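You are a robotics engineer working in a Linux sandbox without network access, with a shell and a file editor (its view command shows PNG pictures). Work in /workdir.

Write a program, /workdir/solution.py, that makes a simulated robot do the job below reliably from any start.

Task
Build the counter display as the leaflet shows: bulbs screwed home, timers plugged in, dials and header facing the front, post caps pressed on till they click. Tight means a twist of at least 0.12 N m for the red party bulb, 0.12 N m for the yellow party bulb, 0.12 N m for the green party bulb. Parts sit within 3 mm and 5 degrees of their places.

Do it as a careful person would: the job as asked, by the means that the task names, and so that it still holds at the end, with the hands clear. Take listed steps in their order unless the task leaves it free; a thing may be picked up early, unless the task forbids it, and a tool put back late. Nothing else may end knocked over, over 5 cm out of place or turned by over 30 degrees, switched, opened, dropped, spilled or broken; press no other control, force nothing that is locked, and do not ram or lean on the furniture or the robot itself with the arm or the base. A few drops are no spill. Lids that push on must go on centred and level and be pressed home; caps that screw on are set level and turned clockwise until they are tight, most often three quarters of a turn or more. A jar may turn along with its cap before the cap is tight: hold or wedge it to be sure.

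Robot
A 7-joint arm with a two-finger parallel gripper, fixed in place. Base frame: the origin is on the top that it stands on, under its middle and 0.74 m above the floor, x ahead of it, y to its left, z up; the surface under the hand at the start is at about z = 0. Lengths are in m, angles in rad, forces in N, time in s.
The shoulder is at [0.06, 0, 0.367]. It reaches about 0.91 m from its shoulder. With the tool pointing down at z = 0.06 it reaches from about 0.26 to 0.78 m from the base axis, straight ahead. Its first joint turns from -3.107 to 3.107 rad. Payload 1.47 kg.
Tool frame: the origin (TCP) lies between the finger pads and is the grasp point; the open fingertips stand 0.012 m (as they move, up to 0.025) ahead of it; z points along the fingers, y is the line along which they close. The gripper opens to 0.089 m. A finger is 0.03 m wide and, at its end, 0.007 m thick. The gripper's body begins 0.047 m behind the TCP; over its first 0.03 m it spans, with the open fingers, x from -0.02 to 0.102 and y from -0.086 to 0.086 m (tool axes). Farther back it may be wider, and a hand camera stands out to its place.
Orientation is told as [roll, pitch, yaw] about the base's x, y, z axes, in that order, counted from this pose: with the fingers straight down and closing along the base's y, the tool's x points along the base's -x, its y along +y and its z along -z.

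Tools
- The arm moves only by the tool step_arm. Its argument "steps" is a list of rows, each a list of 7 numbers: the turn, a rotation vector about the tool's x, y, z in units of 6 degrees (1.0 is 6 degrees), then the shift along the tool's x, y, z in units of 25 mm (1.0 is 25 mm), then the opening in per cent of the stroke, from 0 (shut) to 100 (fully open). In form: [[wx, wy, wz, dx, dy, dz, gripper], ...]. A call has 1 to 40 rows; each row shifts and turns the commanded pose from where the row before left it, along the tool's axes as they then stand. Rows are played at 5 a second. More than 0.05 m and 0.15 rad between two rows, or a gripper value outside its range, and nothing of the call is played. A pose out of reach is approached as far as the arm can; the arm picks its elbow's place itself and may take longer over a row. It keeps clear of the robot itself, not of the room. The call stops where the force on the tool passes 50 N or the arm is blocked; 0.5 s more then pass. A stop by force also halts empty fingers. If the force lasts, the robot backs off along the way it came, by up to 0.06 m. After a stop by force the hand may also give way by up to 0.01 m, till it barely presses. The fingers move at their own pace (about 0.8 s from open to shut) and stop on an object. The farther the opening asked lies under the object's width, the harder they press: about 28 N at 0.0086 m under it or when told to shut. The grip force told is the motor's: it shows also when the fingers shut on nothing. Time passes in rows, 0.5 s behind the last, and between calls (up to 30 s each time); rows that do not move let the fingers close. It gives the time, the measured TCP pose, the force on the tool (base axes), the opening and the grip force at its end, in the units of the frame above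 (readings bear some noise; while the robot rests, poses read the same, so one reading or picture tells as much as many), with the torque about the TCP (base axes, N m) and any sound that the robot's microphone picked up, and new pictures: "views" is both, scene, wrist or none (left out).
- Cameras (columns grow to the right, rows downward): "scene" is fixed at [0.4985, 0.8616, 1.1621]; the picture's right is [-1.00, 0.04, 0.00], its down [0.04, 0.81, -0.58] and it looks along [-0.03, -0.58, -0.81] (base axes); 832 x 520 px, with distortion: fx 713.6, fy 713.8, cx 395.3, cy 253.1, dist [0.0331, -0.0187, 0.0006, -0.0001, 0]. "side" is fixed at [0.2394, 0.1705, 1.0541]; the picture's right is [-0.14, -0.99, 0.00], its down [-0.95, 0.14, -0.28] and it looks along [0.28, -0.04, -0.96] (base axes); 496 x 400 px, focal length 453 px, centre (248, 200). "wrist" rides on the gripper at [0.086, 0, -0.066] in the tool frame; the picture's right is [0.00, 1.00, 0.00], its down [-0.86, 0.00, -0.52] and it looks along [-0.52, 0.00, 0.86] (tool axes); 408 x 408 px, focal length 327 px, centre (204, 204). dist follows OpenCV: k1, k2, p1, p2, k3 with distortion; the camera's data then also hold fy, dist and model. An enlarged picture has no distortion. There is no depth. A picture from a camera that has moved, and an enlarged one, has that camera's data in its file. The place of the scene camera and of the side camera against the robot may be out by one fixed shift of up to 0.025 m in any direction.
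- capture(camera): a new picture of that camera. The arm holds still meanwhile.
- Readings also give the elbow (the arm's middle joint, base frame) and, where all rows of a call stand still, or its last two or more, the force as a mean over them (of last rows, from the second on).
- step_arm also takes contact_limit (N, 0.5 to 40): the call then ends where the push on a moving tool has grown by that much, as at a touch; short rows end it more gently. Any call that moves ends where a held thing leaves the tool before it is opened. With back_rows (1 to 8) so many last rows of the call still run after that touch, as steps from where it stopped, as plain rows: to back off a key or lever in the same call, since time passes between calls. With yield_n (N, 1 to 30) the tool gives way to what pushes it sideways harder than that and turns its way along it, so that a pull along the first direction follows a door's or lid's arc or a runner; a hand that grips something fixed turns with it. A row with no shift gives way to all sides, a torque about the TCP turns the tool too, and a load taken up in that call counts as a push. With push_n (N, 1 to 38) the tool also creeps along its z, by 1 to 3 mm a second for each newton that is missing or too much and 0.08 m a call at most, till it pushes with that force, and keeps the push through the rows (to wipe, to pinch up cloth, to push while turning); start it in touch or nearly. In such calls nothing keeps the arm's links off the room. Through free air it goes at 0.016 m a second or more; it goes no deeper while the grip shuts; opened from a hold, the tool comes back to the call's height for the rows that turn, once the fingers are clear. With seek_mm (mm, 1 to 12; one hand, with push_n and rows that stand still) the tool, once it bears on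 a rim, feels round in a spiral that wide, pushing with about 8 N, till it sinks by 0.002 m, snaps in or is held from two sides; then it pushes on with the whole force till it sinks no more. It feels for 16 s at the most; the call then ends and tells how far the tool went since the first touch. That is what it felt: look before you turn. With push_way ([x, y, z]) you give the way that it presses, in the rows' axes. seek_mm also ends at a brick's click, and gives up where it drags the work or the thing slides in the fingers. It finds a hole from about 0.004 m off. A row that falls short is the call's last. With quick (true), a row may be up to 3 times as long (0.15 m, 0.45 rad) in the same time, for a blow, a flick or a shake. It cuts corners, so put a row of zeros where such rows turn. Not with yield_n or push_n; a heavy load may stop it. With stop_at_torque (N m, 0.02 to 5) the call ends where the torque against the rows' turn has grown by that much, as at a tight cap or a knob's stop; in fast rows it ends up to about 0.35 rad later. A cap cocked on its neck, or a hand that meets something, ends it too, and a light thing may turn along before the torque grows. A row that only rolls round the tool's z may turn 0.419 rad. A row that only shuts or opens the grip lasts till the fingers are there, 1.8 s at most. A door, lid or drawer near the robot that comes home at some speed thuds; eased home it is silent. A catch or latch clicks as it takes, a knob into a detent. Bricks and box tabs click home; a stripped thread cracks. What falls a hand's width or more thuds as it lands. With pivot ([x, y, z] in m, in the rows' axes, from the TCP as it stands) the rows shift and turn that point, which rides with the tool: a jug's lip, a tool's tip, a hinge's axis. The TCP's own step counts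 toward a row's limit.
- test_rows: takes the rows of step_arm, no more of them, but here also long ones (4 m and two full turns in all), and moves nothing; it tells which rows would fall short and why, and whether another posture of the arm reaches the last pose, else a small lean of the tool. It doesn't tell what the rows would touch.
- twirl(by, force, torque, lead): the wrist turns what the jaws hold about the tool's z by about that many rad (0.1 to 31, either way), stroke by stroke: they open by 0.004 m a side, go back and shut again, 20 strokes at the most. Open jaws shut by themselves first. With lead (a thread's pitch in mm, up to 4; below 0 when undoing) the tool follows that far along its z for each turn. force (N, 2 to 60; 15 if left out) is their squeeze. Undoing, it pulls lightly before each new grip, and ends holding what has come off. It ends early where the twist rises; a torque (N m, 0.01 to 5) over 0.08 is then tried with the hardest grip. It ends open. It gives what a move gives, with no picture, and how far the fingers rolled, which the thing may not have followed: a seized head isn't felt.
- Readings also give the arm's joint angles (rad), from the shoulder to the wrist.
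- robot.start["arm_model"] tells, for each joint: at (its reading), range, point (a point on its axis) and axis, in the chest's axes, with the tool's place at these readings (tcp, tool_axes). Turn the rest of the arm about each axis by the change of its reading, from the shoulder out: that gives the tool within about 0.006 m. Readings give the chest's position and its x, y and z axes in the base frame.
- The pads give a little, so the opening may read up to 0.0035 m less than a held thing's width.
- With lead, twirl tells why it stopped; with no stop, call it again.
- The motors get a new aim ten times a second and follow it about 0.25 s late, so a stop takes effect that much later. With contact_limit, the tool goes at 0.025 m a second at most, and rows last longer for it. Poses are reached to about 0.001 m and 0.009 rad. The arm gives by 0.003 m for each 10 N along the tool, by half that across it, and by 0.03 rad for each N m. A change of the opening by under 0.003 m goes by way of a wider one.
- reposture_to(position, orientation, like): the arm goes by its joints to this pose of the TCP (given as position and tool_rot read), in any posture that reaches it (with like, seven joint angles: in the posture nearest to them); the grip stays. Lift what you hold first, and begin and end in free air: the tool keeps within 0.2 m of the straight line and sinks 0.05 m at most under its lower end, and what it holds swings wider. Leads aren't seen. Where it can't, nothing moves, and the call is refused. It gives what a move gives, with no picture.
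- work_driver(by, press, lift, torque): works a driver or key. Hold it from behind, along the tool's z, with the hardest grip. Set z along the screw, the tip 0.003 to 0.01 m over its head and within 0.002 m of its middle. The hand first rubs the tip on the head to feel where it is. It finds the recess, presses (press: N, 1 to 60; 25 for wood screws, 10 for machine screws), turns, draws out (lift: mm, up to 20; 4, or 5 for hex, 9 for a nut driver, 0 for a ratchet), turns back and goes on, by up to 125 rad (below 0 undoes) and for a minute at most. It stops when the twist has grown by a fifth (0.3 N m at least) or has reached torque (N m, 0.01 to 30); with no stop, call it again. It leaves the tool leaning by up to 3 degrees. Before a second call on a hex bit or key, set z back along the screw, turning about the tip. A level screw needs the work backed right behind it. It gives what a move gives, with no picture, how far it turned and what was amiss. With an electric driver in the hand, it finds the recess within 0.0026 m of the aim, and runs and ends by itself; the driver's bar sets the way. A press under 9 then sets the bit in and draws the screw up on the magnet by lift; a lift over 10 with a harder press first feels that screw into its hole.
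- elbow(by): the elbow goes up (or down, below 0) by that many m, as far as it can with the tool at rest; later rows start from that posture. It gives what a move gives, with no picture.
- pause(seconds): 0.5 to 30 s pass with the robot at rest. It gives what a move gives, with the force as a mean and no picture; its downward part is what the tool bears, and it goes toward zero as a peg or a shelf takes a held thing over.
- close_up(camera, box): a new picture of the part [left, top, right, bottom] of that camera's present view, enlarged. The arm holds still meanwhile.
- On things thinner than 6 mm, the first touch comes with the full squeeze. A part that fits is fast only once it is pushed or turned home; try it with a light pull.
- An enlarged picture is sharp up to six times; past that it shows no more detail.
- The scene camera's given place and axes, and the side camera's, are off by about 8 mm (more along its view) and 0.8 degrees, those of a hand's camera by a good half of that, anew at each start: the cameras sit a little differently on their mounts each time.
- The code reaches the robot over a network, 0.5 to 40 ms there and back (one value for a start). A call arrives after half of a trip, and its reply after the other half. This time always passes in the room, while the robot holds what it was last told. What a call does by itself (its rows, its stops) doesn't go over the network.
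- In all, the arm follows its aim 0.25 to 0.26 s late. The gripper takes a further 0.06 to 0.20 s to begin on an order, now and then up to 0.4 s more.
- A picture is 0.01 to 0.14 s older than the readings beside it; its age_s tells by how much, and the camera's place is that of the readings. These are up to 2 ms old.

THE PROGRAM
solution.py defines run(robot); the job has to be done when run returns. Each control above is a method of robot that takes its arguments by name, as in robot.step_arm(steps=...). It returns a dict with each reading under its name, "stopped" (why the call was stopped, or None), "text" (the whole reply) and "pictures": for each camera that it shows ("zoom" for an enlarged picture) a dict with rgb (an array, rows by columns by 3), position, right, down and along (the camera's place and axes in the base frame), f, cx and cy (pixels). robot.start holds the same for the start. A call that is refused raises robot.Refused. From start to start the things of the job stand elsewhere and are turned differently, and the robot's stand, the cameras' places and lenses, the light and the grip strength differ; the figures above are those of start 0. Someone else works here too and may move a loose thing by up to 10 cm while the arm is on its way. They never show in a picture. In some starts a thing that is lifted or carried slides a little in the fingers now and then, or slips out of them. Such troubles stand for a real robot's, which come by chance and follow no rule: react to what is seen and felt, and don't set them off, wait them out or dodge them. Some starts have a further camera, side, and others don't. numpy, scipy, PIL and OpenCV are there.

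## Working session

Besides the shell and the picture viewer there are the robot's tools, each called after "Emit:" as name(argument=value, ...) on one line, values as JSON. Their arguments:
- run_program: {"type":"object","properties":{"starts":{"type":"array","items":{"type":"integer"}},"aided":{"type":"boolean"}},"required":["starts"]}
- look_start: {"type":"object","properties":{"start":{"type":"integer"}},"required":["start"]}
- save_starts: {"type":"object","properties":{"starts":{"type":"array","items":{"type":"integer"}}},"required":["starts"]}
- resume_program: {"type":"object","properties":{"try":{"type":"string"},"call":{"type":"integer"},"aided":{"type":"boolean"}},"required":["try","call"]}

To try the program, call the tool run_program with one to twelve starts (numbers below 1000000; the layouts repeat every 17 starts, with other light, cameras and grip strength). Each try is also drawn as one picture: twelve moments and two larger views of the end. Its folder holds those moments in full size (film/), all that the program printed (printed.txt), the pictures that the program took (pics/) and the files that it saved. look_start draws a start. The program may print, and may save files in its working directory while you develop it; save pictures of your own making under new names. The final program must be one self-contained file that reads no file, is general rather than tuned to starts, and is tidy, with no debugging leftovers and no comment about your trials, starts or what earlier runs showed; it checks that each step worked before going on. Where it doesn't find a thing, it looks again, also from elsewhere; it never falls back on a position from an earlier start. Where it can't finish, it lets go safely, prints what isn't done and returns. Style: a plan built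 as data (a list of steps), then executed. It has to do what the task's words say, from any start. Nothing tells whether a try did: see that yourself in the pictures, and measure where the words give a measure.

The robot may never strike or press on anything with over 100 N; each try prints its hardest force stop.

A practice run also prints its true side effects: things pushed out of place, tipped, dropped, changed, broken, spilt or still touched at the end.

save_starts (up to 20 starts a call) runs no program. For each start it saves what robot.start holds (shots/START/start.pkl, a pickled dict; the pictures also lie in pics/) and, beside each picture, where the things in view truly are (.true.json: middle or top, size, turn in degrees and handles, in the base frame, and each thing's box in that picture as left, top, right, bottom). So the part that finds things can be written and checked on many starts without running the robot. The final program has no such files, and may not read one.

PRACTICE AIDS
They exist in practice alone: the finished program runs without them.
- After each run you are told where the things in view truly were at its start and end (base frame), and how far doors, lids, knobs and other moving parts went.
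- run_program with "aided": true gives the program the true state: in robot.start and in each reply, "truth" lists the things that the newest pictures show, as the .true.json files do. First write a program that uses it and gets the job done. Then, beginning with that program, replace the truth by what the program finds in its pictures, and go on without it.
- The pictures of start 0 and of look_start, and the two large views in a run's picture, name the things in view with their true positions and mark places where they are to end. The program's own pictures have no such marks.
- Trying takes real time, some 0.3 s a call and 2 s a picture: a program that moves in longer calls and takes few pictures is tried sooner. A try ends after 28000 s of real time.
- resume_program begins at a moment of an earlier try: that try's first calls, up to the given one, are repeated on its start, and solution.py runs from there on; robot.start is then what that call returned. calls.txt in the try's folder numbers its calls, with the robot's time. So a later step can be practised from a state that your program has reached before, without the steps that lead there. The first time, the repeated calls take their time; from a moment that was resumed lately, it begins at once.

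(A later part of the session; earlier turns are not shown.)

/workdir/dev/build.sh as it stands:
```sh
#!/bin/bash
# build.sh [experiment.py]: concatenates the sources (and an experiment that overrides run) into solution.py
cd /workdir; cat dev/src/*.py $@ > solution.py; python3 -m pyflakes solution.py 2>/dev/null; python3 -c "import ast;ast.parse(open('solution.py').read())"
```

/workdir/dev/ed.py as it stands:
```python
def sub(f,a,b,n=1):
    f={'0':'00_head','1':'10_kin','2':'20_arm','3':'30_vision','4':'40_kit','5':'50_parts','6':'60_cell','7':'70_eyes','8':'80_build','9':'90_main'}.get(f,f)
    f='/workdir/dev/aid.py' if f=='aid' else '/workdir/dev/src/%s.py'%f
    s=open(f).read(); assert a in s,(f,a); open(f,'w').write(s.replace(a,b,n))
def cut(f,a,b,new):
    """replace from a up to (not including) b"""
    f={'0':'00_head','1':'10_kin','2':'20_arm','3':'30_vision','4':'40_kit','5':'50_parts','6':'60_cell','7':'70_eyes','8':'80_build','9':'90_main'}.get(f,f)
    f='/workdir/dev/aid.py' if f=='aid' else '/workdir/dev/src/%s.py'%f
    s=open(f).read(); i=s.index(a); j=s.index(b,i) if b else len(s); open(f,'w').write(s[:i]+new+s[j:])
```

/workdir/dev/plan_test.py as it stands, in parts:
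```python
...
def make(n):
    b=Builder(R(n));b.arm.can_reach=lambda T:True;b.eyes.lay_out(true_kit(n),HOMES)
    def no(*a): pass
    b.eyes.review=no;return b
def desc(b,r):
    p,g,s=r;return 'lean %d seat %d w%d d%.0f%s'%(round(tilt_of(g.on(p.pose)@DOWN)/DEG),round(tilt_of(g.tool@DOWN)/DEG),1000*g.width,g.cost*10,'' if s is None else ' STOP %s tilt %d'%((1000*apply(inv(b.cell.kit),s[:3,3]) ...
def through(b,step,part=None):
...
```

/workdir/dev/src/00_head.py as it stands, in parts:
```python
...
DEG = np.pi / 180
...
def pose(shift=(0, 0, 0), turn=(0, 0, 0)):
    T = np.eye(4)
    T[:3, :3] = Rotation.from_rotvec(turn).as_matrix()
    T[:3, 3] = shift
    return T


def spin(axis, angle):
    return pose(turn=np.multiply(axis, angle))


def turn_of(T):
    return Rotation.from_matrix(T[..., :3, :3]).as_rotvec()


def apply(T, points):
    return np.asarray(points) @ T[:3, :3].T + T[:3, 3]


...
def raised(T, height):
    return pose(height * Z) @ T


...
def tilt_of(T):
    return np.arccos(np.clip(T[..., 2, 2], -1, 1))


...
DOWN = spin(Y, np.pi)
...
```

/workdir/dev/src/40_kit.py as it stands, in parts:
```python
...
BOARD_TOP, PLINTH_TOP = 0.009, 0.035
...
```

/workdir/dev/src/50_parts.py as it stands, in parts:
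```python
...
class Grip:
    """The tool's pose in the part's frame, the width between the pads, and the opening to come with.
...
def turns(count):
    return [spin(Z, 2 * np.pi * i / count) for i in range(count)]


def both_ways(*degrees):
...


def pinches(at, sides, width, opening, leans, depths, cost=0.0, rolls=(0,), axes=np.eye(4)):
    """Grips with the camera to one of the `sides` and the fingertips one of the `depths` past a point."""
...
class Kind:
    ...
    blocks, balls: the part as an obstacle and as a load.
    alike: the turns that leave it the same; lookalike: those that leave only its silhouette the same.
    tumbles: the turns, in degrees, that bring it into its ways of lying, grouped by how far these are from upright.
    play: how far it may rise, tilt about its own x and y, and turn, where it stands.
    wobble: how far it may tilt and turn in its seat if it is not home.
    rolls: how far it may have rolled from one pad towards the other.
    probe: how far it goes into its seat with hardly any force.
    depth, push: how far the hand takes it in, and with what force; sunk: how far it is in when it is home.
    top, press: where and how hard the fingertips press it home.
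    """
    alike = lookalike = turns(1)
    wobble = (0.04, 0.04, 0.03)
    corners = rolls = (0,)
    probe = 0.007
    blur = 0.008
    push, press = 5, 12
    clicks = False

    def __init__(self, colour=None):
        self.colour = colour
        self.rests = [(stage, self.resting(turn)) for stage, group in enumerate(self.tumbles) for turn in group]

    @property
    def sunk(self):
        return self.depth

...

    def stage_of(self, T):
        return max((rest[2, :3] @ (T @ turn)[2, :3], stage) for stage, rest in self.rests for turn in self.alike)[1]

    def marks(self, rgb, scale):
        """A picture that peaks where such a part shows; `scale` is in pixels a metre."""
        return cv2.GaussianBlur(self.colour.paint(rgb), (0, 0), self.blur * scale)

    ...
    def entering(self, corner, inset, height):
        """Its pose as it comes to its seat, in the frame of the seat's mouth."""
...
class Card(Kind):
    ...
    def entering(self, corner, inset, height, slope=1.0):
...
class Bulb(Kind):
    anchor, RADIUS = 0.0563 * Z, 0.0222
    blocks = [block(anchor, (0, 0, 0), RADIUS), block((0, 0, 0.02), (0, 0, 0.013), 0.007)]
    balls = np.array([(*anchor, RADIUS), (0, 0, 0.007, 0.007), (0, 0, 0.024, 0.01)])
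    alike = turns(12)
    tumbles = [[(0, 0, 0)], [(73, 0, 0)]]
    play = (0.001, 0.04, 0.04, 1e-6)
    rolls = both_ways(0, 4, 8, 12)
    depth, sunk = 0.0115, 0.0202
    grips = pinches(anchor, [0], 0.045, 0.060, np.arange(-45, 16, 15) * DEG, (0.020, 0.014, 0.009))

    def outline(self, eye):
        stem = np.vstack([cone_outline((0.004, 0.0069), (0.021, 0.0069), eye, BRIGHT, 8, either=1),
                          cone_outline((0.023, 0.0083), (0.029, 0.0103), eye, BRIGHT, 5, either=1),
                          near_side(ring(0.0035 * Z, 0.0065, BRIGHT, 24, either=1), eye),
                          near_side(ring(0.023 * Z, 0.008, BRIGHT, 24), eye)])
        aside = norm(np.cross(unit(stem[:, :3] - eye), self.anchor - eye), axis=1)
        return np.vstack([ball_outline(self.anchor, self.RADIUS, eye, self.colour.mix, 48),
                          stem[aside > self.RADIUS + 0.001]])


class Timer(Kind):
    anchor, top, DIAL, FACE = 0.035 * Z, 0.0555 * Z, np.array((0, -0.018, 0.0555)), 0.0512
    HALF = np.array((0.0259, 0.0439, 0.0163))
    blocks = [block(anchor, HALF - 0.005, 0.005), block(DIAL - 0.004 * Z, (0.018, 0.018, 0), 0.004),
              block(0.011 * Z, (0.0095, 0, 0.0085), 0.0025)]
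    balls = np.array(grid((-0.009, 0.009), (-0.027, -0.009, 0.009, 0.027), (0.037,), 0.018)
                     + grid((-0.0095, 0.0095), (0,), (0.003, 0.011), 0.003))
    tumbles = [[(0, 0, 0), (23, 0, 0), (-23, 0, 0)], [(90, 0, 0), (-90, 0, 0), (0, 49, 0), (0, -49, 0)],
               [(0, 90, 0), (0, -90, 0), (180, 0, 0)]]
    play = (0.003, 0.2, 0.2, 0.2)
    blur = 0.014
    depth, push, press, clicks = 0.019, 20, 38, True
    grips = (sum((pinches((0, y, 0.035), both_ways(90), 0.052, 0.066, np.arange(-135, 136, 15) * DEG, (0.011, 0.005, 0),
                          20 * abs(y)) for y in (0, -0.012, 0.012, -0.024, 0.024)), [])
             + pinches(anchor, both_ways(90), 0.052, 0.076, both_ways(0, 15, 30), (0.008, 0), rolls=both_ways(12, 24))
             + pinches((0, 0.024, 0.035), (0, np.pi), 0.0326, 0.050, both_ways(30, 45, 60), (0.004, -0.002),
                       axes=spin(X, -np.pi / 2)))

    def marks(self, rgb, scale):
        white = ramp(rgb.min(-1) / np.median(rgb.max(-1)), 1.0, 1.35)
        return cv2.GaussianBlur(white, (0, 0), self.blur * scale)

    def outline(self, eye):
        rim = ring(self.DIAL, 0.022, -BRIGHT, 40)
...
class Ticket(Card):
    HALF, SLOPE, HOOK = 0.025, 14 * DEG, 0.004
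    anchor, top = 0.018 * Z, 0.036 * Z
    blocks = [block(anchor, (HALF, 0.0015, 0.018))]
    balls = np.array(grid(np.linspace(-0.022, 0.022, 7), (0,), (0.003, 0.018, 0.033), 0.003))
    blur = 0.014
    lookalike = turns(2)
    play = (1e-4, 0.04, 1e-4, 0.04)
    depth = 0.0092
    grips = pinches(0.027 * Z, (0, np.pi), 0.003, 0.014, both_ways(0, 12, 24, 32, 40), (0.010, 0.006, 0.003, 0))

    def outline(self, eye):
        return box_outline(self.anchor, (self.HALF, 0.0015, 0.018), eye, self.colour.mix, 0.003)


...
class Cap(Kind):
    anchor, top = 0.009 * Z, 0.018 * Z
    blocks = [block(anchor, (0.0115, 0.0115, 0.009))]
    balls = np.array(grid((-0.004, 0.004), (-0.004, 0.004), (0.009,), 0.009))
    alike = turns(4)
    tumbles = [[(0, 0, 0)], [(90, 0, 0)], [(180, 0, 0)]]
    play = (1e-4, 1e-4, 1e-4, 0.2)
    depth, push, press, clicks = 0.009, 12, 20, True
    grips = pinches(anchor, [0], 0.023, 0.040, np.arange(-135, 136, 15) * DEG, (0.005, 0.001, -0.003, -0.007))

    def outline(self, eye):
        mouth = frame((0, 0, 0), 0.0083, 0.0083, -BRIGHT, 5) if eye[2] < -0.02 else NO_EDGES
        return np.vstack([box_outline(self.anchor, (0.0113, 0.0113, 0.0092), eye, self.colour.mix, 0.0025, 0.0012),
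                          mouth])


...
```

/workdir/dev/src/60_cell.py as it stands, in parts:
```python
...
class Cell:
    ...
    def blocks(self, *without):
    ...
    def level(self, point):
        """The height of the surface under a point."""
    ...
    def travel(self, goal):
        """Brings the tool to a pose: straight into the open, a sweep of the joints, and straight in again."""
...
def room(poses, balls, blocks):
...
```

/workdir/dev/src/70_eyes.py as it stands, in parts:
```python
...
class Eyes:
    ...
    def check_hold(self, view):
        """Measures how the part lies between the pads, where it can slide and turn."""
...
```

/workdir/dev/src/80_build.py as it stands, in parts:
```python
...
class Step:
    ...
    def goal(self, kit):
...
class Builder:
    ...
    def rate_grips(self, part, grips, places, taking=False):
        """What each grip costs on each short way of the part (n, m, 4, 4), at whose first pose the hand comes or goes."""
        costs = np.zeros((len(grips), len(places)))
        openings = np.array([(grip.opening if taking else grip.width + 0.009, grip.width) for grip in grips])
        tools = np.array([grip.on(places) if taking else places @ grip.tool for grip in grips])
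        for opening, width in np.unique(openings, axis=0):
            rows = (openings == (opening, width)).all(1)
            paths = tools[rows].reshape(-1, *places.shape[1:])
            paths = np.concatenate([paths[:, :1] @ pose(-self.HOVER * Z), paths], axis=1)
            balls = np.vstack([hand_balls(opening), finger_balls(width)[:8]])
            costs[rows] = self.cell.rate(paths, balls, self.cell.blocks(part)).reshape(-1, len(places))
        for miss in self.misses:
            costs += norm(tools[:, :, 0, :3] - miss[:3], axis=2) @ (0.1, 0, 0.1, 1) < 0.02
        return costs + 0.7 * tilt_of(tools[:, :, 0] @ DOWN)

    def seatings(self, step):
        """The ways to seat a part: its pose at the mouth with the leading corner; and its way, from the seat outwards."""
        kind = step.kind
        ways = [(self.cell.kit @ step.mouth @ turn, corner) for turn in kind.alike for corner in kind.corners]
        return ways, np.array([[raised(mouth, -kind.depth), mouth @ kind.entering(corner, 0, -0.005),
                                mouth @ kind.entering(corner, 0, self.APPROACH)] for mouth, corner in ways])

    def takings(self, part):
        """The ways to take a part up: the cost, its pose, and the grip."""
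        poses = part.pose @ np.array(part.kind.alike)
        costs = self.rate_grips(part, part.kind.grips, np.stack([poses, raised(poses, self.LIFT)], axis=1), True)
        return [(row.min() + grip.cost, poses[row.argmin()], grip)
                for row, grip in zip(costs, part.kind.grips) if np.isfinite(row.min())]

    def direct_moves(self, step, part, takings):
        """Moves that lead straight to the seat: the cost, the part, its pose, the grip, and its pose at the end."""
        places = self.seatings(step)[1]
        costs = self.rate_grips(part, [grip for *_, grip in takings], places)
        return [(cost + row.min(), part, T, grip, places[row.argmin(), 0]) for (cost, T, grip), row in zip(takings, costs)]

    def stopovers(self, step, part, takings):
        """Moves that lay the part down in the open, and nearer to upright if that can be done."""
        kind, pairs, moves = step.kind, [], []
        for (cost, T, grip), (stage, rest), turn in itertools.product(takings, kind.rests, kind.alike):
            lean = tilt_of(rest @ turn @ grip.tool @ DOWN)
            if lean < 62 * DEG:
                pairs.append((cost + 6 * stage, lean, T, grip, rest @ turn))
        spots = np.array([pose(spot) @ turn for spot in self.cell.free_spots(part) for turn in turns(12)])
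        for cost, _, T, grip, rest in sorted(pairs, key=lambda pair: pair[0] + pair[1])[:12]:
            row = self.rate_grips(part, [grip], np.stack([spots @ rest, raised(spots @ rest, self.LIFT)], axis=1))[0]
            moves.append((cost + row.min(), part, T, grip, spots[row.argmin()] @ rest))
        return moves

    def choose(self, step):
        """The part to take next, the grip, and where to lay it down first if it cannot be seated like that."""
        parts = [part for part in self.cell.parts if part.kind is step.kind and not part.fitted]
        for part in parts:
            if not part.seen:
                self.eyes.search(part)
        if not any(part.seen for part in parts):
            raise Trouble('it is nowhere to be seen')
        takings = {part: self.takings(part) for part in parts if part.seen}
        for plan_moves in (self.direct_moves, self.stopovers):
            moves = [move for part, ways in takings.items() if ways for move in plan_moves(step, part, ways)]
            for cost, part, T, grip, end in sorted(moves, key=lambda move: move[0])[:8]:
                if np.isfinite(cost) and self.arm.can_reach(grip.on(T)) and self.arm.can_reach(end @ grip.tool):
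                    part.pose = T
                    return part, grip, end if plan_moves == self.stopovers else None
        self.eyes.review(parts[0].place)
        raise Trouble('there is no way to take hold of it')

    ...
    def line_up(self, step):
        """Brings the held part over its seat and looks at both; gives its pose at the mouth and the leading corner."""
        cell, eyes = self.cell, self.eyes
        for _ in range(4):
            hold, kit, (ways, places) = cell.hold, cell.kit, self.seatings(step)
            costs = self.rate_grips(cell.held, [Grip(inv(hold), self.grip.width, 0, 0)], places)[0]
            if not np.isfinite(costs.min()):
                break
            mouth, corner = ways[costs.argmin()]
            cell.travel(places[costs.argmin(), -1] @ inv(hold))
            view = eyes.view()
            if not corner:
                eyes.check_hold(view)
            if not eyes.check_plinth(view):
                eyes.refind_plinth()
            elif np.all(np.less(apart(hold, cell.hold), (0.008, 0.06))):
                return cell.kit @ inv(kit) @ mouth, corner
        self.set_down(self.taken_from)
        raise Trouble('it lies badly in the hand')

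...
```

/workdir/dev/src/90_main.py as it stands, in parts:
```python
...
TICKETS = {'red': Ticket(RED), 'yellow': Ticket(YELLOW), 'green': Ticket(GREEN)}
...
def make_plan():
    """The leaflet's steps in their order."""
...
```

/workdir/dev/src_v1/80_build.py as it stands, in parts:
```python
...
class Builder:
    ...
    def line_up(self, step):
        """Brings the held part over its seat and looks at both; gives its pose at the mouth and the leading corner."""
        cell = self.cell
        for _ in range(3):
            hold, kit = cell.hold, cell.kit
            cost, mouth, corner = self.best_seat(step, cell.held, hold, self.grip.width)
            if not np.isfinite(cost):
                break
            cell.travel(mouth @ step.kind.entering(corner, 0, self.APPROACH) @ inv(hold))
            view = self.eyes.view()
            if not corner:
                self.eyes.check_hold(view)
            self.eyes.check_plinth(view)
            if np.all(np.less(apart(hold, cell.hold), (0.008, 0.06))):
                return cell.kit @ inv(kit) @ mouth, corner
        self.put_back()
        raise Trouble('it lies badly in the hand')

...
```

```bash
cd /workdir && cat > /tmp/e.py <<'E'
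import sys; sys.path.insert(0,'/workdir/dev')
from ed import *
sub('5','''    grips = pinches(0.027 * Z, (0, np.pi), 0.003, 0.014, both_ways(0, 12, 24, 32, 40), (0.010, 0.006, 0.003, 0))
''','''    reversible = True
    grips = (pinches(0.027 * Z, (0, np.pi), 0.003, 0.014, both_ways(0, 12, 24, 32), (0.010, 0.006, 0.003))
             + pinches(0.027 * Z, both_ways(90), 0.050, 0.060, both_ways(0, 10, 20, 30), (0.010, 0.006, 0.003), 0.5))
''')
sub('5','''    clicks = False
''','''    clicks = reversible = sturdy = False
''')
sub('5','''    top, press: where''','''    reversible: it will do back to front; sturdy: it may be laid down on the board.
    top, press: where''')
sub('5','depth, push, press, clicks = 0.019, 20, 38, True','depth, push, press = 0.019, 20, 38\n    clicks = sturdy = True')
sub('5','depth, push, press, clicks = 0.009, 12, 20, True','depth, push, press = 0.009, 12, 20\n    clicks = sturdy = True')
cut('8','    def seatings(','    def takings(','''    def seatings(self, step, part, grips):
        """The ways to seat a part (its pose at the mouth, its leading corner, its way from the seat out), and their costs."""
        kind, ways = step.kind, []
        for turn, corner in itertools.product(turns(2) if kind.reversible else kind.alike, kind.corners):
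            mouth = self.cell.kit @ step.mouth @ turn
            ways.append((mouth, corner, [raised(mouth, -kind.depth), mouth @ kind.entering(corner, 0, -0.005),
                                         mouth @ kind.entering(corner, 0, self.APPROACH)]))
        costs = self.rate_grips(part, grips, np.array([way[2] for way in ways]))
        costs[:, len(kind.corners):] += 3 * kind.reversible
        return ways, costs

''')
cut('8','        places = self.seatings(step)[1]','    def stopovers','''        ways, costs = self.seatings(step, part, [grip for *_, grip in takings])
        return [(cost + row.min(), part, T, grip, ways[row.argmin()][2][0]) for (cost, T, grip), row in zip(takings, costs)]

''')
sub('8','for plan_moves in (self.direct_moves, self.stopovers):','for plan_moves in [self.direct_moves] + [self.stopovers] * step.kind.sturdy:')
cut('8','            hold, kit, (ways','            if not eyes.check_plinth','''            hold, kit = cell.hold, cell.kit
            ways, costs = self.seatings(step, cell.held, [Grip(inv(hold), self.grip.width, 0, 0)])
            if not np.isfinite(costs.min()):
                break
            mouth, corner, way = ways[costs.argmin()]
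            cell.travel(way[-1] @ inv(hold))
            view = eyes.view()
            if self.grip.width > 0.01:
                eyes.check_hold(view)
''')
E
python3 /tmp/e.py; bash dev/build.sh; cat > dev/plan_test2.py <<'E'
from plan_test import *
rng=np.random.default_rng(int(sys.argv[1]))
for n in map(int,sys.argv[2:]):
    b=make(n);plan=make_plan();print('layout',n)
    for step in plan:
        parts=[p for p in b.cell.parts if p.kind is step.kind and not p.fitted]
        if step.kind in TICKETS.values():
            r=b.choose(step);ways,c=b.seatings(step,r[0],[r[1]]);print('  ',step.title[12:],desc(b,r),'way',c.argmin(),'cost %.1f'%c.min())
        elif step.title in('screw in the green bulb','plug in the right timer','press on the right cap'):
            p=parts[0];home=p.place*(1,1,0)
            for stage,rest in step.kind.rests[1:]:
                for _ in range(200):
                    p.pose=pose(home+(*rng.uniform(-.1,.1,2),BOARD_TOP),rng.uniform(0,7)*Z)@rest
                    if b.cell.level(p.place)==BOARD_TOP and room(p.pose[None],p.kind.balls,[k for k in b.cell.blocks(p) if k[0][2,3]>.005])[0]>.003: break
                print('  ',step.title[-9:],(turn_of(rest)/DEG).round(),(1000*apply(inv(b.cell.kit),p.place)[:2]).round(),*through(b,step)[0],sep=' ; ')
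        p=parts[0];p.pose=step.goal(b.cell.kit);p.fitted=True
E
cd dev; (python3 plan_test2.py 1 0 2 > /tmp/o1 2>&1 &  python3 plan_test2.py 2 14 3 > /tmp/o2 2>&1; wait); cat /tmp/o1 /tmp/o2 | sed 's/  */ /g'
```

```text
layout 0
 ; reen bulb ; [73. 0. 0.] ; [211. 129.] ; FAIL
 ; ght timer ; [23. 0. 0.] ; [343. 80.] ; lean 8 seat 15 w52 d10 (2s)
 ; ght timer ; [-23. 0. 0.] ; [418. 190.] ; lean 23 seat 0 w52 d0 (2s)
 ; ght timer ; [90. 0. 0.] ; [412. 202.] ; lean 30 seat 60 w52 d7 (1s)
 ; ght timer ; [-90. 0. 0.] ; [305. 168.] ; lean 30 seat 60 w52 d15 (1s)
 ; ght timer ; [ 0. 49. 0.] ; [421. 76.] ; lean 49 seat 90 w32 d0 STOP [127. 186.] tilt 49 (2s) ; lean 39 seat 15 w52 d30 (1s)
 ; ght timer ; [ 0. -49. 0.] ; [363. 229.] ; FAIL
 ; ght timer ; [ 0. 90. 0.] ; [378. 218.] ; lean 30 seat 90 w32 d0 STOP [127. 186.] tilt 49 (3s) ; lean 39 seat 15 w52 d30 (1s)
 ; ght timer ; [ 0. -90. 0.] ; [385. 225.] ; lean 30 seat 90 w32 d0 STOP [113. 186.] tilt 49 (4s) ; lean 39 seat 15 w52 d30 (0s)
 ; ght timer ; [180. 0. 0.] ; [308. 225.] ; lean 45 seat 135 w52 d7 STOP [ 86. 169.] tilt 89 (2s) ; lean 30 seat 60 w52 d7 (1s)
 red ticket lean 12 seat 12 w3 d0 way 1 cost 0.6
 yellow ticket lean 0 seat 0 w3 d0 way 0 cost 0.2
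 green ticket lean 12 seat 12 w3 d0 way 0 cost 0.8
 ; right cap ; [90. 0. 0.] ; [-273. 19.] ; lean 30 seat 60 w23 d10 (0s)
 ; right cap ; [180. 0. 0.] ; [-285. -55.] ; lean 45 seat 135 w23 d15 STOP [-262. -49.] tilt 89 (4s) ; lean 30 seat 60 w23 d10 (0s)
layout 2
 ; reen bulb ; [73. 0. 0.] ; [266. 32.] ; FAIL
 ; ght timer ; [23. 0. 0.] ; [299. 166.] ; lean 7 seat 30 w52 d10 (2s)
 ; ght timer ; [-23. 0. 0.] ; [308. 118.] ; lean 38 seat 15 w52 d2 (2s)
 ; ght timer ; [90. 0. 0.] ; [415. 71.] ; lean 30 seat 60 w52 d7 (1s)
 ; ght timer ; [-90. 0. 0.] ; [302. 123.] ; lean 30 seat 60 w52 d0 STOP [-53. 148.] tilt 23 (3s) ; lean 38 seat 15 w52 d5 (2s)
 ; ght timer ; [ 0. 49. 0.] ; [314. 217.] ; lean 51 seat 15 w52 d10 (1s)
 ; ght timer ; [ 0. -49. 0.] ; [303. 103.] ; lean 51 seat 15 w52 d15 (1s)
 ; ght timer ; [ 0. 90. 0.] ; [423. 52.] ; lean 30 seat 90 w32 d0 STOP [ 27. 137.] tilt 49 (2s) ; lean 28 seat 15 w52 d55 (1s)
 ; ght timer ; [ 0. -90. 0.] ; [425. 54.] ; FAIL
 ; ght timer ; [180. 0. 0.] ; [272. 214.] ; lean 45 seat 135 w52 d5 STOP [-95. 160.] tilt 89 (2s) ; lean 30 seat 60 w52 d7 (1s)
 red ticket lean 0 seat 0 w3 d0 way 0 cost 1.3
 yellow ticket lean 20 seat 20 w50 d5 way 1 cost 0.9
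 green ticket lean 20 seat 20 w50 d5 way 0 cost 2.2
 ; right cap ; [90. 0. 0.] ; [-261. -15.] ; lean 0 seat 90 w23 d0 STOP [-255. -48.] tilt 89 (3s) ; lean 30 seat 60 w23 d10 (1s)
 ; right cap ; [180. 0. 0.] ; [-277. -59.] ; lean 45 seat 135 w23 d15 STOP [-228. 155.] tilt 89 (2s) ; lean 30 seat 60 w23 d10 (0s)
layout 14
 ; reen bulb ; [73. 0. 0.] ; [172. 151.] ; lean 28 seat 45 w45 d10 (1s)
 ; ght timer ; [23. 0. 0.] ; [402. 155.] ; lean 23 seat 0 w52 d5 (2s)
 ; ght timer ; [-23. 0. 0.] ; [408. 86.] ; lean 23 seat 0 w52 d0 (2s)
 ; ght timer ; [90. 0. 0.] ; [411. 234.] ; lean 30 seat 60 w52 d7 (2s)
 ; ght timer ; [-90. 0. 0.] ; [382. 76.] ; lean 15 seat 75 w52 d0 STOP [154. 160.] tilt 23 (3s) ; lean 38 seat 15 w52 d2 (2s)
 ; ght timer ; [ 0. 49. 0.] ; [269. 224.] ; lean 49 seat 0 w52 d15 (1s)
 ; ght timer ; [ 0. -49. 0.] ; [428. 169.] ; FAIL
 ; ght timer ; [ 0. 90. 0.] ; [424. 77.] ; FAIL
 ; ght timer ; [ 0. -90. 0.] ; [390. 212.] ; lean 30 seat 90 w32 d0 STOP [-73. 183.] tilt 49 (2s) ; lean 28 seat 15 w52 d55 (1s)
 ; ght timer ; [180. 0. 0.] ; [297. 69.] ; lean 45 seat 135 w52 d10 STOP [175. 160.] tilt 89 (1s) ; lean 45 seat 45 w52 d0 STOP [154. 160.] tilt 23 (3s) ; lean 38 seat 15 w52 d2 (3s)
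 red ticket lean 30 seat 30 w50 d15 way 1 cost 1.3
 yellow ticket lean 20 seat 20 w50 d5 way 1 cost 1.0
 green ticket lean 20 seat 20 w50 d5 way 0 cost 2.4
 ; right cap ; [90. 0. 0.] ; [-218. -69.] ; lean 30 seat 120 w23 d15 STOP [-224. 168.] tilt 89 (2s) ; lean 0 seat 90 w23 d0 STOP [-68. 156.] tilt 89 (2s) ; lean 30 seat 60 w23 d10 (1s)
 ; right cap ; [180. 0. 0.] ; [-323. -24.] ; lean 45 seat 135 w23 d15 STOP [-212. 164.] tilt 89 (2s) ; lean 30 seat 60 w23 d15 (1s)
layout 3
 ; reen bulb ; [73. 0. 0.] ; [190. 161.] ; lean 28 seat 45 w45 d5 (0s)
 ; ght timer ; [23. 0. 0.] ; [276. 208.] ; lean 23 seat 0 w52 d5 (2s)
 ; ght timer ; [-23. 0. 0.] ; [282. 119.] ; lean 26 seat 0 w52 d25 (2s)
 ; ght timer ; [90. 0. 0.] ; [378. 219.] ; lean 30 seat 60 w52 d7 (1s)
 ; ght timer ; [-90. 0. 0.] ; [423. 71.] ; lean 30 seat 60 w52 d0 STOP [-53. 172.] tilt 23 (4s) ; lean 23 seat 0 w52 d0 (2s)
 ; ght timer ; [ 0. 49. 0.] ; [420. 220.] ; lean 28 seat 15 w52 d55 (1s)
 ; ght timer ; [ 0. -49. 0.] ; [279. 48.] ; lean 49 seat 0 w52 d12 (1s)
 ; ght timer ; [ 0. 90. 0.] ; [405. 96.] ; lean 30 seat 90 w32 d0 STOP [117. 147.] tilt 49 (1s) ; lean 49 seat 0 w52 d10 (1s)
 ; ght timer ; [ 0. -90. 0.] ; [330. 230.] ; lean 30 seat 90 w32 d0 STOP [127. 183.] tilt 49 (3s) ; lean 37 seat 0 w52 d30 (1s)
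 ; ght timer ; [180. 0. 0.] ; [338. 222.] ; lean 45 seat 135 w52 d7 STOP [110. 178.] tilt 89 (3s) ; lean 61 seat 30 w52 d30 (1s)
 red ticket lean 10 seat 10 w50 d5 way 1 cost 0.3
 yellow ticket lean 0 seat 0 w3 d0 way 0 cost 0.1
 green ticket lean 0 seat 0 w3 d0 way 0 cost 1.1
 ; right cap ; [90. 0. 0.] ; [-325. -21.] ; lean 0 seat 90 w23 d0 STOP [-255. -32.] tilt 89 (3s) ; lean 30 seat 60 w23 d10 (1s)
 ; right cap ; [180. 0. 0.] ; [-254. -50.] ; lean 45 seat 135 w23 d15 STOP [-212. 164.] tilt 89 (4s) ; lean 0 seat 90 w23 d10 STOP [-255. -32.] tilt 89 (3s) ; lean 30 seat 60 w23 d10 (1s)
```

```bash
cd /workdir && cat > /tmp/e.py <<'E'
import sys; sys.path.insert(0,'/workdir/dev')
from ed import *
sub('5','clicks = reversible = sturdy = False','clicks = reversible = False\n    steady = ()')
sub('5','sturdy: it may be laid down on the board.','steady: the groups of tumbles in which it may be laid down.')
sub('5','    clicks = sturdy = True','    clicks, steady = True, (0, 1, 3)')
sub('5','    clicks = sturdy = True','    clicks, steady = True, (0, 1, 2)')
sub('5','''[(90, 0, 0), (-90, 0, 0), (0, 49, 0), (0, -49, 0)],
''','''[(90, 0, 0), (-90, 0, 0)], [(0, 49, 0), (0, -49, 0)],
''')
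sub('5','both_ways(30, 45, 60), (0.004, -0.002)','both_ways(30, 45, 60, 75, 90), (0.004, -0.002)')
sub('5','''    grips = pinches(anchor, [0], 0.045, 0.060, np.arange(-45, 16, 15) * DEG, (0.020, 0.014, 0.009))
''','''    steady = (1,)
    grips = (pinches(anchor, [0], 0.045, 0.060, np.arange(-45, 16, 15) * DEG, (0.020, 0.014, 0.009))
             + pinches(anchor, np.arange(12) * 30 * DEG, 0.045, 0.056, both_ways(0, 20), (0.012,), 3, axes=spin(X, -73 * DEG)))
''')
sub('8','[self.stopovers] * step.kind.sturdy','[self.stopovers] * bool(step.kind.steady)')
sub('8','            if lean < 62 * DEG:','            if lean < 62 * DEG and stage in kind.steady:')
sub('8','''        return costs + 0.7 * tilt_of(tools[:, :, 0] @ DOWN)''','''        leans = tilt_of(tools[:, :, 0] @ DOWN)
        return costs + 0.5 * leans + leans ** 2''')
cut('5','    def stage_of(','    def marks(','')
E
python3 /tmp/e.py; bash dev/build.sh dev/aid.py
```

```text
(no output)
```

Emit:
run_program(starts=[14,3,2,13], aided=true)

```text
start 14: the program ran to its end; ended at 1432 s after 651 calls; force stops 0; side effects: disp header is still touched; picture: runs/020_start14/film.png
truly, at the start (base frame, m): grooved post middle [0.286, 0.345, 0.098], turned -90.0 degrees; grooved post middle [0.386, 0.345, 0.098], turned -90.0 degrees; header board middle [0.346, 0.415, 0.074], turned 0.0 degrees; red price ticket middle [0.371, 0.265, 0.027], turned -90.0 degrees; yellow price ticket middle [0.441, 0.265, 0.027], turned -90.0 degrees; green price ticket middle [0.301, 0.265, 0.027], turned -90.0 degrees; post cap middle [0.231, 0.336, 0.018], turned -117.0 degrees; post cap middle [0.211, 0.26, 0.018], turned -90.0 degrees; red party bulb middle [0.432, -0.241, 0.048],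 turned 42.0 degrees; yellow party bulb middle [0.236, -0.225, 0.048], turned -90.0 degrees; green party bulb middle [0.312, -0.244, 0.048], turned 47.0 degrees; dial timer middle [0.271, -0.34, 0.04], turned -90.0 degrees; dial timer middle [0.401, -0.34, 0.04], turned -90.0 degrees; display leaflet middle [0.596, 0.02, 0.133], turned -90.0 degrees; shipping label middle [0.243, 0.565, 0.075], turned -90.0 degrees; label feeder middle [0.269, 0.565, 0.038], turned -90.0 degrees
truly, at the end (base frame, m): grooved post middle [0.32, -0.1, 0.124], turned 90.0 degrees; grooved post middle [0.322, 0.14, 0.124], turned -90.0 degrees; header board middle [0.324, 0.024, 0.274], turned -90.0 degrees; red price ticket middle [0.189, 0.093, 0.053], turned 90.0 degrees; yellow price ticket middle [0.368, 0.133, 0.011], turned -91.0 degrees; green price ticket middle [0.288, 0.268, 0.017], turned -90.0 degrees; post cap middle [0.231, 0.336, 0.018], turned -117.0 degrees; post cap middle [0.211, 0.26, 0.018], turned -90.0 degrees; red party bulb middle [0.26, 0.093, 0.083], turned 57.0 degrees; yellow party bulb middle [0.26, 0.021, 0.083], turned -30.0 degrees; green party bulb middle [0.259, -0.051, 0.083], turned 51.0 degrees; dial timer middle [0.301, -0.267, 0.035], turned 121.0 degrees; dial timer middle [0.234, 0.17, 0.066], turned -90.0 degrees; display plinth middle [0.255, 0.021, 0.04], turned -90.0 degrees; display kit board middle [0.326, 0.02, 0.019], turned -90.0 degrees; display leaflet middle [0.596, 0.02, 0.133], turned -90.0 degrees
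                                                                                                                                                                                                                                                                                                                                                                                                                                                                                                                                                                                                                                                                                                                                                                                                                                                                                                                                                                                                                                                                                                                                                                                                                                                                                                                                                                                                                                                                                                                                                                                                                                                                                                                                                                                                                                                                                                                                                                                                                                                                                                                                                                                                                                                                                                                                                                         NOT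 DONE ['plug in the right timer', 'slot in the yellow ticket', 'slot in the green ticket', 'slide in the header', 'press on the left cap', 'press on the right cap'] ['Runaway()'] calls 651 real 1726 cpu 568 pics 105

start 3: the program ran to its end; ended at 980 s after 466 calls; force stops 0; side effects: none; picture: runs/020_start3/film.png
truly, at the start (base frame, m): grooved post middle [0.286, 0.645, 0.098], turned -90.0 degrees; grooved post middle [0.386, 0.645, 0.098], turned -90.0 degrees; header board middle [0.346, 0.715, 0.074], turned 0.0 degrees; red price ticket middle [0.371, 0.565, 0.027], turned -90.0 degrees; yellow price ticket middle [0.441, 0.565, 0.027], turned -90.0 degrees; green price ticket middle [0.301, 0.565, 0.027], turned -90.0 degrees; post cap middle [0.211, 0.63, 0.018], turned -90.0 degrees; post cap middle [0.211, 0.56, 0.018], turned -90.0 degrees; red party bulb middle [0.436, 0.068, 0.048], turned 159.0 degrees; yellow party bulb middle [0.236, 0.08, 0.048], turned -89.0 degrees; green party bulb middle [0.326, 0.075, 0.048], turned -90.0 degrees; dial timer middle [0.254, 0.032, 0.035], turned 126.0 degrees; dial timer middle [0.398, -0.031, 0.04], turned 12.0 degrees; display plinth middle [0.256, 0.32, 0.04], turned -90.0 degrees
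truly, at the end (base frame, m): grooved post middle [0.322, 0.439, 0.124], turned -90.0 degrees; grooved post middle [0.322, 0.199, 0.124], turned 90.0 degrees; header board middle [0.322, 0.32, 0.135], turned -90.0 degrees; red price ticket middle [0.371, 0.566, 0.027], turned -90.0 degrees; yellow price ticket middle [0.19, 0.32, 0.053], turned -90.0 degrees; green price ticket middle [0.19, 0.247, 0.053], turned -90.0 degrees; post cap middle [0.322, 0.439, 0.212], turned -90.0 degrees; post cap middle [0.322, 0.199, 0.212], turned 180.0 degrees; red party bulb middle [0.261, 0.392, 0.083], turned -137.0 degrees; yellow party bulb middle [0.261, 0.32, 0.083], turned -84.0 degrees; green party bulb middle [0.26, 0.248, 0.083], turned -54.0 degrees; dial timer middle [0.233, 0.172, 0.066], turned -90.0 degrees; dial timer middle [0.234, 0.469, 0.066], turned -90.0 degrees; display plinth middle [0.256, 0.32, 0.04], turned -90.0 degrees; display kit board middle [0.326, 0.32, 0.019], turned -90.0 degrees; display leaflet middle [0.596, 0.32, 0.133], turned -90.0 degrees
                                                                                                                                                                                                                                                                                                                                                                                                                                                                                                                                                                                                                                                                                                                                                                                                                                                                                                                                                                                                                                                                                                                                                                                                                                                                                                                                                              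                                                                                                                                                                                                                                                                                                                                                                                                                                                                                                                                                                                                                                                                                                                                                                                                                                                                                                                                                                                                                                                                                                                                                           NOT DONE ['slot in the red ticket'] [] calls 466 real 1145 cpu 295 pics 70

start 2: the program ran to its end; ended at 1648 s after 609 calls; force stops 0; side effects: disp ticket2 is still touched; picture: runs/020_start2/film.png
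truly, at the start (base frame, m): grooved post middle [0.286, 0.445, 0.098], turned -90.0 degrees; grooved post middle [0.386, 0.445, 0.098], turned -90.0 degrees; header board middle [0.346, 0.515, 0.074], turned 0.0 degrees; red price ticket middle [0.371, 0.365, 0.027], turned -90.0 degrees; yellow price ticket middle [0.441, 0.365, 0.027], turned -90.0 degrees; green price ticket middle [0.301, 0.365, 0.027], turned -90.0 degrees; post cap middle [0.211, 0.43, 0.018], turned -90.0 degrees; post cap middle [0.206, 0.375, 0.018], turned 6.0 degrees; red party bulb middle [0.425, -0.144, 0.048], turned -33.0 degrees; yellow party bulb middle [0.236, -0.125, 0.048], turned -90.0 degrees; green party bulb middle [0.326, -0.125, 0.048], turned -90.0 degrees; dial timer middle [0.271, -0.24, 0.04], turned -90.0 degrees; dial timer middle [0.395, -0.255, 0.04], turned -45.0 degrees; display leaflet middle [0.596, 0.12, 0.133], turned -90.0 degrees; display kit board middle [0.326, 0.12, 0.019], turned -90.0 degrees; display plinth middle [0.256, 0.12, 0.04], turned -90.0 degrees
truly, at the end (base frame, m): grooved post middle [0.286, 0.445, 0.098], turned -90.0 degrees; grooved post middle [0.386, 0.445, 0.098], turned -90.0 degrees; header board middle [0.346, 0.515, 0.074], turned 0.0 degrees; red price ticket middle [0.189, 0.19, 0.053], turned -90.0 degrees; yellow price ticket middle [0.189, 0.119, 0.053], turned -90.0 degrees; green price ticket middle [0.19, 0.051, 0.094], turned -90.0 degrees; post cap middle [0.211, 0.43, 0.018], turned -90.0 degrees; post cap middle [0.206, 0.375, 0.018], turned 6.0 degrees; red party bulb middle [0.26, 0.191, 0.083], turned 28.0 degrees; yellow party bulb middle [0.26, 0.119, 0.083], turned -43.0 degrees; green party bulb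 middle [0.259, 0.047, 0.083], turned -57.0 degrees; dial timer middle [0.232, -0.03, 0.067], turned -90.0 degrees; dial timer middle [0.233, 0.268, 0.066], turned -90.0 degrees; display plinth middle [0.255, 0.119, 0.04], turned -90.0 degrees; display kit board middle [0.326, 0.12, 0.019], turned -90.0 degrees; display leaflet middle [0.596, 0.12, 0.133], turned -90.0 degrees
                                                                                                                                                                                                                                                                                                                                                                                                                                                                                                                                                                                                                                                                                                                                                                                                                                                                                                                                                                                                                                                                                                                                                                                                                                                                                                                                                                                                                                                                                                                                                                                                                                                                                                                                                                                                                                                                                                                                                                                                                                                                                                    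                                                                                                                                                                                                                                                                        NOT DONE ['slot in the green ticket', 'stand up the left post', 'stand up the right post', 'slide in the header', 'press on the left cap', 'press on the right cap'] ['Runaway()'] calls 609 real 2001 cpu 814 pics 110

start 13: the program ran to its end; ended at 1091 s after 519 calls; force stops 0; side effects: none; picture: runs/020_start13/film.png
truly, at the start (base frame, m): grooved post middle [0.286, 0.645, 0.098], turned -90.0 degrees; grooved post middle [0.386, 0.645, 0.098], turned -90.0 degrees; header board middle [0.346, 0.715, 0.074], turned 0.0 degrees; red price ticket middle [0.371, 0.565, 0.027], turned -90.0 degrees; yellow price ticket middle [0.441, 0.565, 0.027], turned -90.0 degrees; green price ticket middle [0.301, 0.565, 0.027], turned -90.0 degrees; post cap middle [0.211, 0.63, 0.018], turned -90.0 degrees; post cap middle [0.226, 0.542, 0.018], turned 80.0 degrees; red party bulb middle [0.436, 0.082, 0.048], turned -90.0 degrees; yellow party bulb middle [0.236, 0.075, 0.048], turned -90.0 degrees; green party bulb middle [0.322, 0.095, 0.048], turned -124.0 degrees; dial timer middle [0.283, 0.0, 0.035], turned 179.0 degrees; dial timer middle [0.409, -0.017, 0.036], turned 24.0 degrees; display plinth middle [0.256, 0.32, 0.04], turned -90.0 degrees; display kit board middle [0.326, 0.32, 0.019], turned -90.0 degrees; display leaflet middle [0.596, 0.32, 0.133], turned -90.0 degrees
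truly, at the end (base frame, m): grooved post middle [0.321, 0.439, 0.124], turned -90.0 degrees; grooved post middle [0.322, 0.199, 0.124], turned 90.0 degrees; header board middle [0.346, 0.717, 0.074], turned 0.0 degrees; red price ticket middle [0.37, 0.566, 0.027], turned -90.0 degrees; yellow price ticket middle [0.19, 0.318, 0.053], turned -90.0 degrees; green price ticket middle [0.19, 0.246, 0.053], turned -89.0 degrees; post cap middle [0.322, 0.199, 0.212], turned -90.0 degrees; post cap middle [0.321, 0.439, 0.212], turned 91.0 degrees; red party bulb middle [0.26, 0.39, 0.083], turned -26.0 degrees; yellow party bulb middle [0.26, 0.318, 0.083], turned -55.0 degrees; green party bulb middle [0.261, 0.246, 0.083], turned -93.0 degrees; dial timer middle [0.233, 0.467, 0.067], turned -90.0 degrees; dial timer middle [0.234, 0.171, 0.066], turned -90.0 degrees; display plinth middle [0.255, 0.318, 0.04], turned -90.0 degrees; display kit board middle [0.326, 0.32, 0.019], turned -90.0 degrees
                                                                                                                                                                                                                                                                                                                                                                                                                                                                                                                                                                                                                                                                                                                                                                                                                                                                                                                                                                                                                                                                                                                                                                                                                                                                                                                                                                                                                                    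                                                                                                                                                                                                                                                                                                                                                                                                                                                                                                                                                                                                                                                                                                                                                                                                                                                                                                                                                                                                                                                              NOT DONE ['slot in the red ticket', 'slide in the header'] [] calls 519 real 1266 cpu 388 pics 85
```

```bash
cd /workdir && ls && ls tries 2>/dev/null | tail -8; wc -l dev/src/*.py dev/aid.py; cat dev/brief.py
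```

```text
dev
pics
runs
shots
solution.py
start0
   89 dev/src/00_head.py
  146 dev/src/10_kin.py
  107 dev/src/20_arm.py
  265 dev/src/30_vision.py
  104 dev/src/40_kit.py
  276 dev/src/50_parts.py
  164 dev/src/60_cell.py
  323 dev/src/70_eyes.py
  364 dev/src/80_build.py
   48 dev/src/90_main.py
  150 dev/aid.py
 2036 total
"""compact view of a run's log: only what is out of the ordinary"""
import sys,re,glob
import numpy as np
def vec(l,key):
    m=re.search(key+r' \[([^\]]*)\]',l);return np.array(m.group(1).split(),float) if m else np.zeros(3)
for r in sys.argv[1:]:
  for d in sorted(glob.glob('/workdir/runs/%03d_start%s'%(int(r.split(':')[0]),(r+':*').split(':')[1]))):
    print('#####',d);head=None;began=False;pend=[]
    for l in open(d+'/printed.txt'):
        l=re.sub(r' +',' ',l.rstrip());s=l.strip()
        if not s: continue
        if s.startswith('=='): head=s;began=True;continue
        w=s.split()[0];show=True
        if w=='spot': show=(' False ' in s and began) or (' True ' in s and np.abs(vec(s,'err')).max()>(2 if began else 8))
        elif w=='hold': show=np.abs(vec(s,'err')).max()>1.5 or np.abs(vec(s,'shift')).max()>2.5 or np.abs(vec(s,'turn')).max()>3
        elif w=='confirm': show=' False ' in s or 'views 1' not in s or float(s.split()[5])>0.7 or np.abs(vec(s,'true off')).max()>1.5
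        elif w=='choose': show='stopover' in s
        elif w=='stroke': show=np.abs(vec(s,'F')).max()>6
        elif w=='tight': show=False
        elif w in('find','study'): show=' False ' in s or np.abs(vec(s,'err')).max()>(7 if w=='find' else 2)
        elif w=='sunk': a=s.split();show=abs(float(a[2])-float(a[4]))>(5 if a[4]=='19.0' else 2)
        elif w=='plinth': show=np.abs(vec(s,'plinth')).max()>1.3
        elif w=='~heard': show='snap' not in s
        elif w=='align': show=float(s.split()[3])<0.85
        elif w=='touch': show=not(head and ('ticket' in head or 'header' in head) and abs((vec(s,'foot')-vec(s,'goal'))[2])<0.9 and 2.5<abs((vec(s,'foot')-vec(s,'goal'))[0])<10)
        if show:
            if head: print(head);head=None
            print(l[:175])
```

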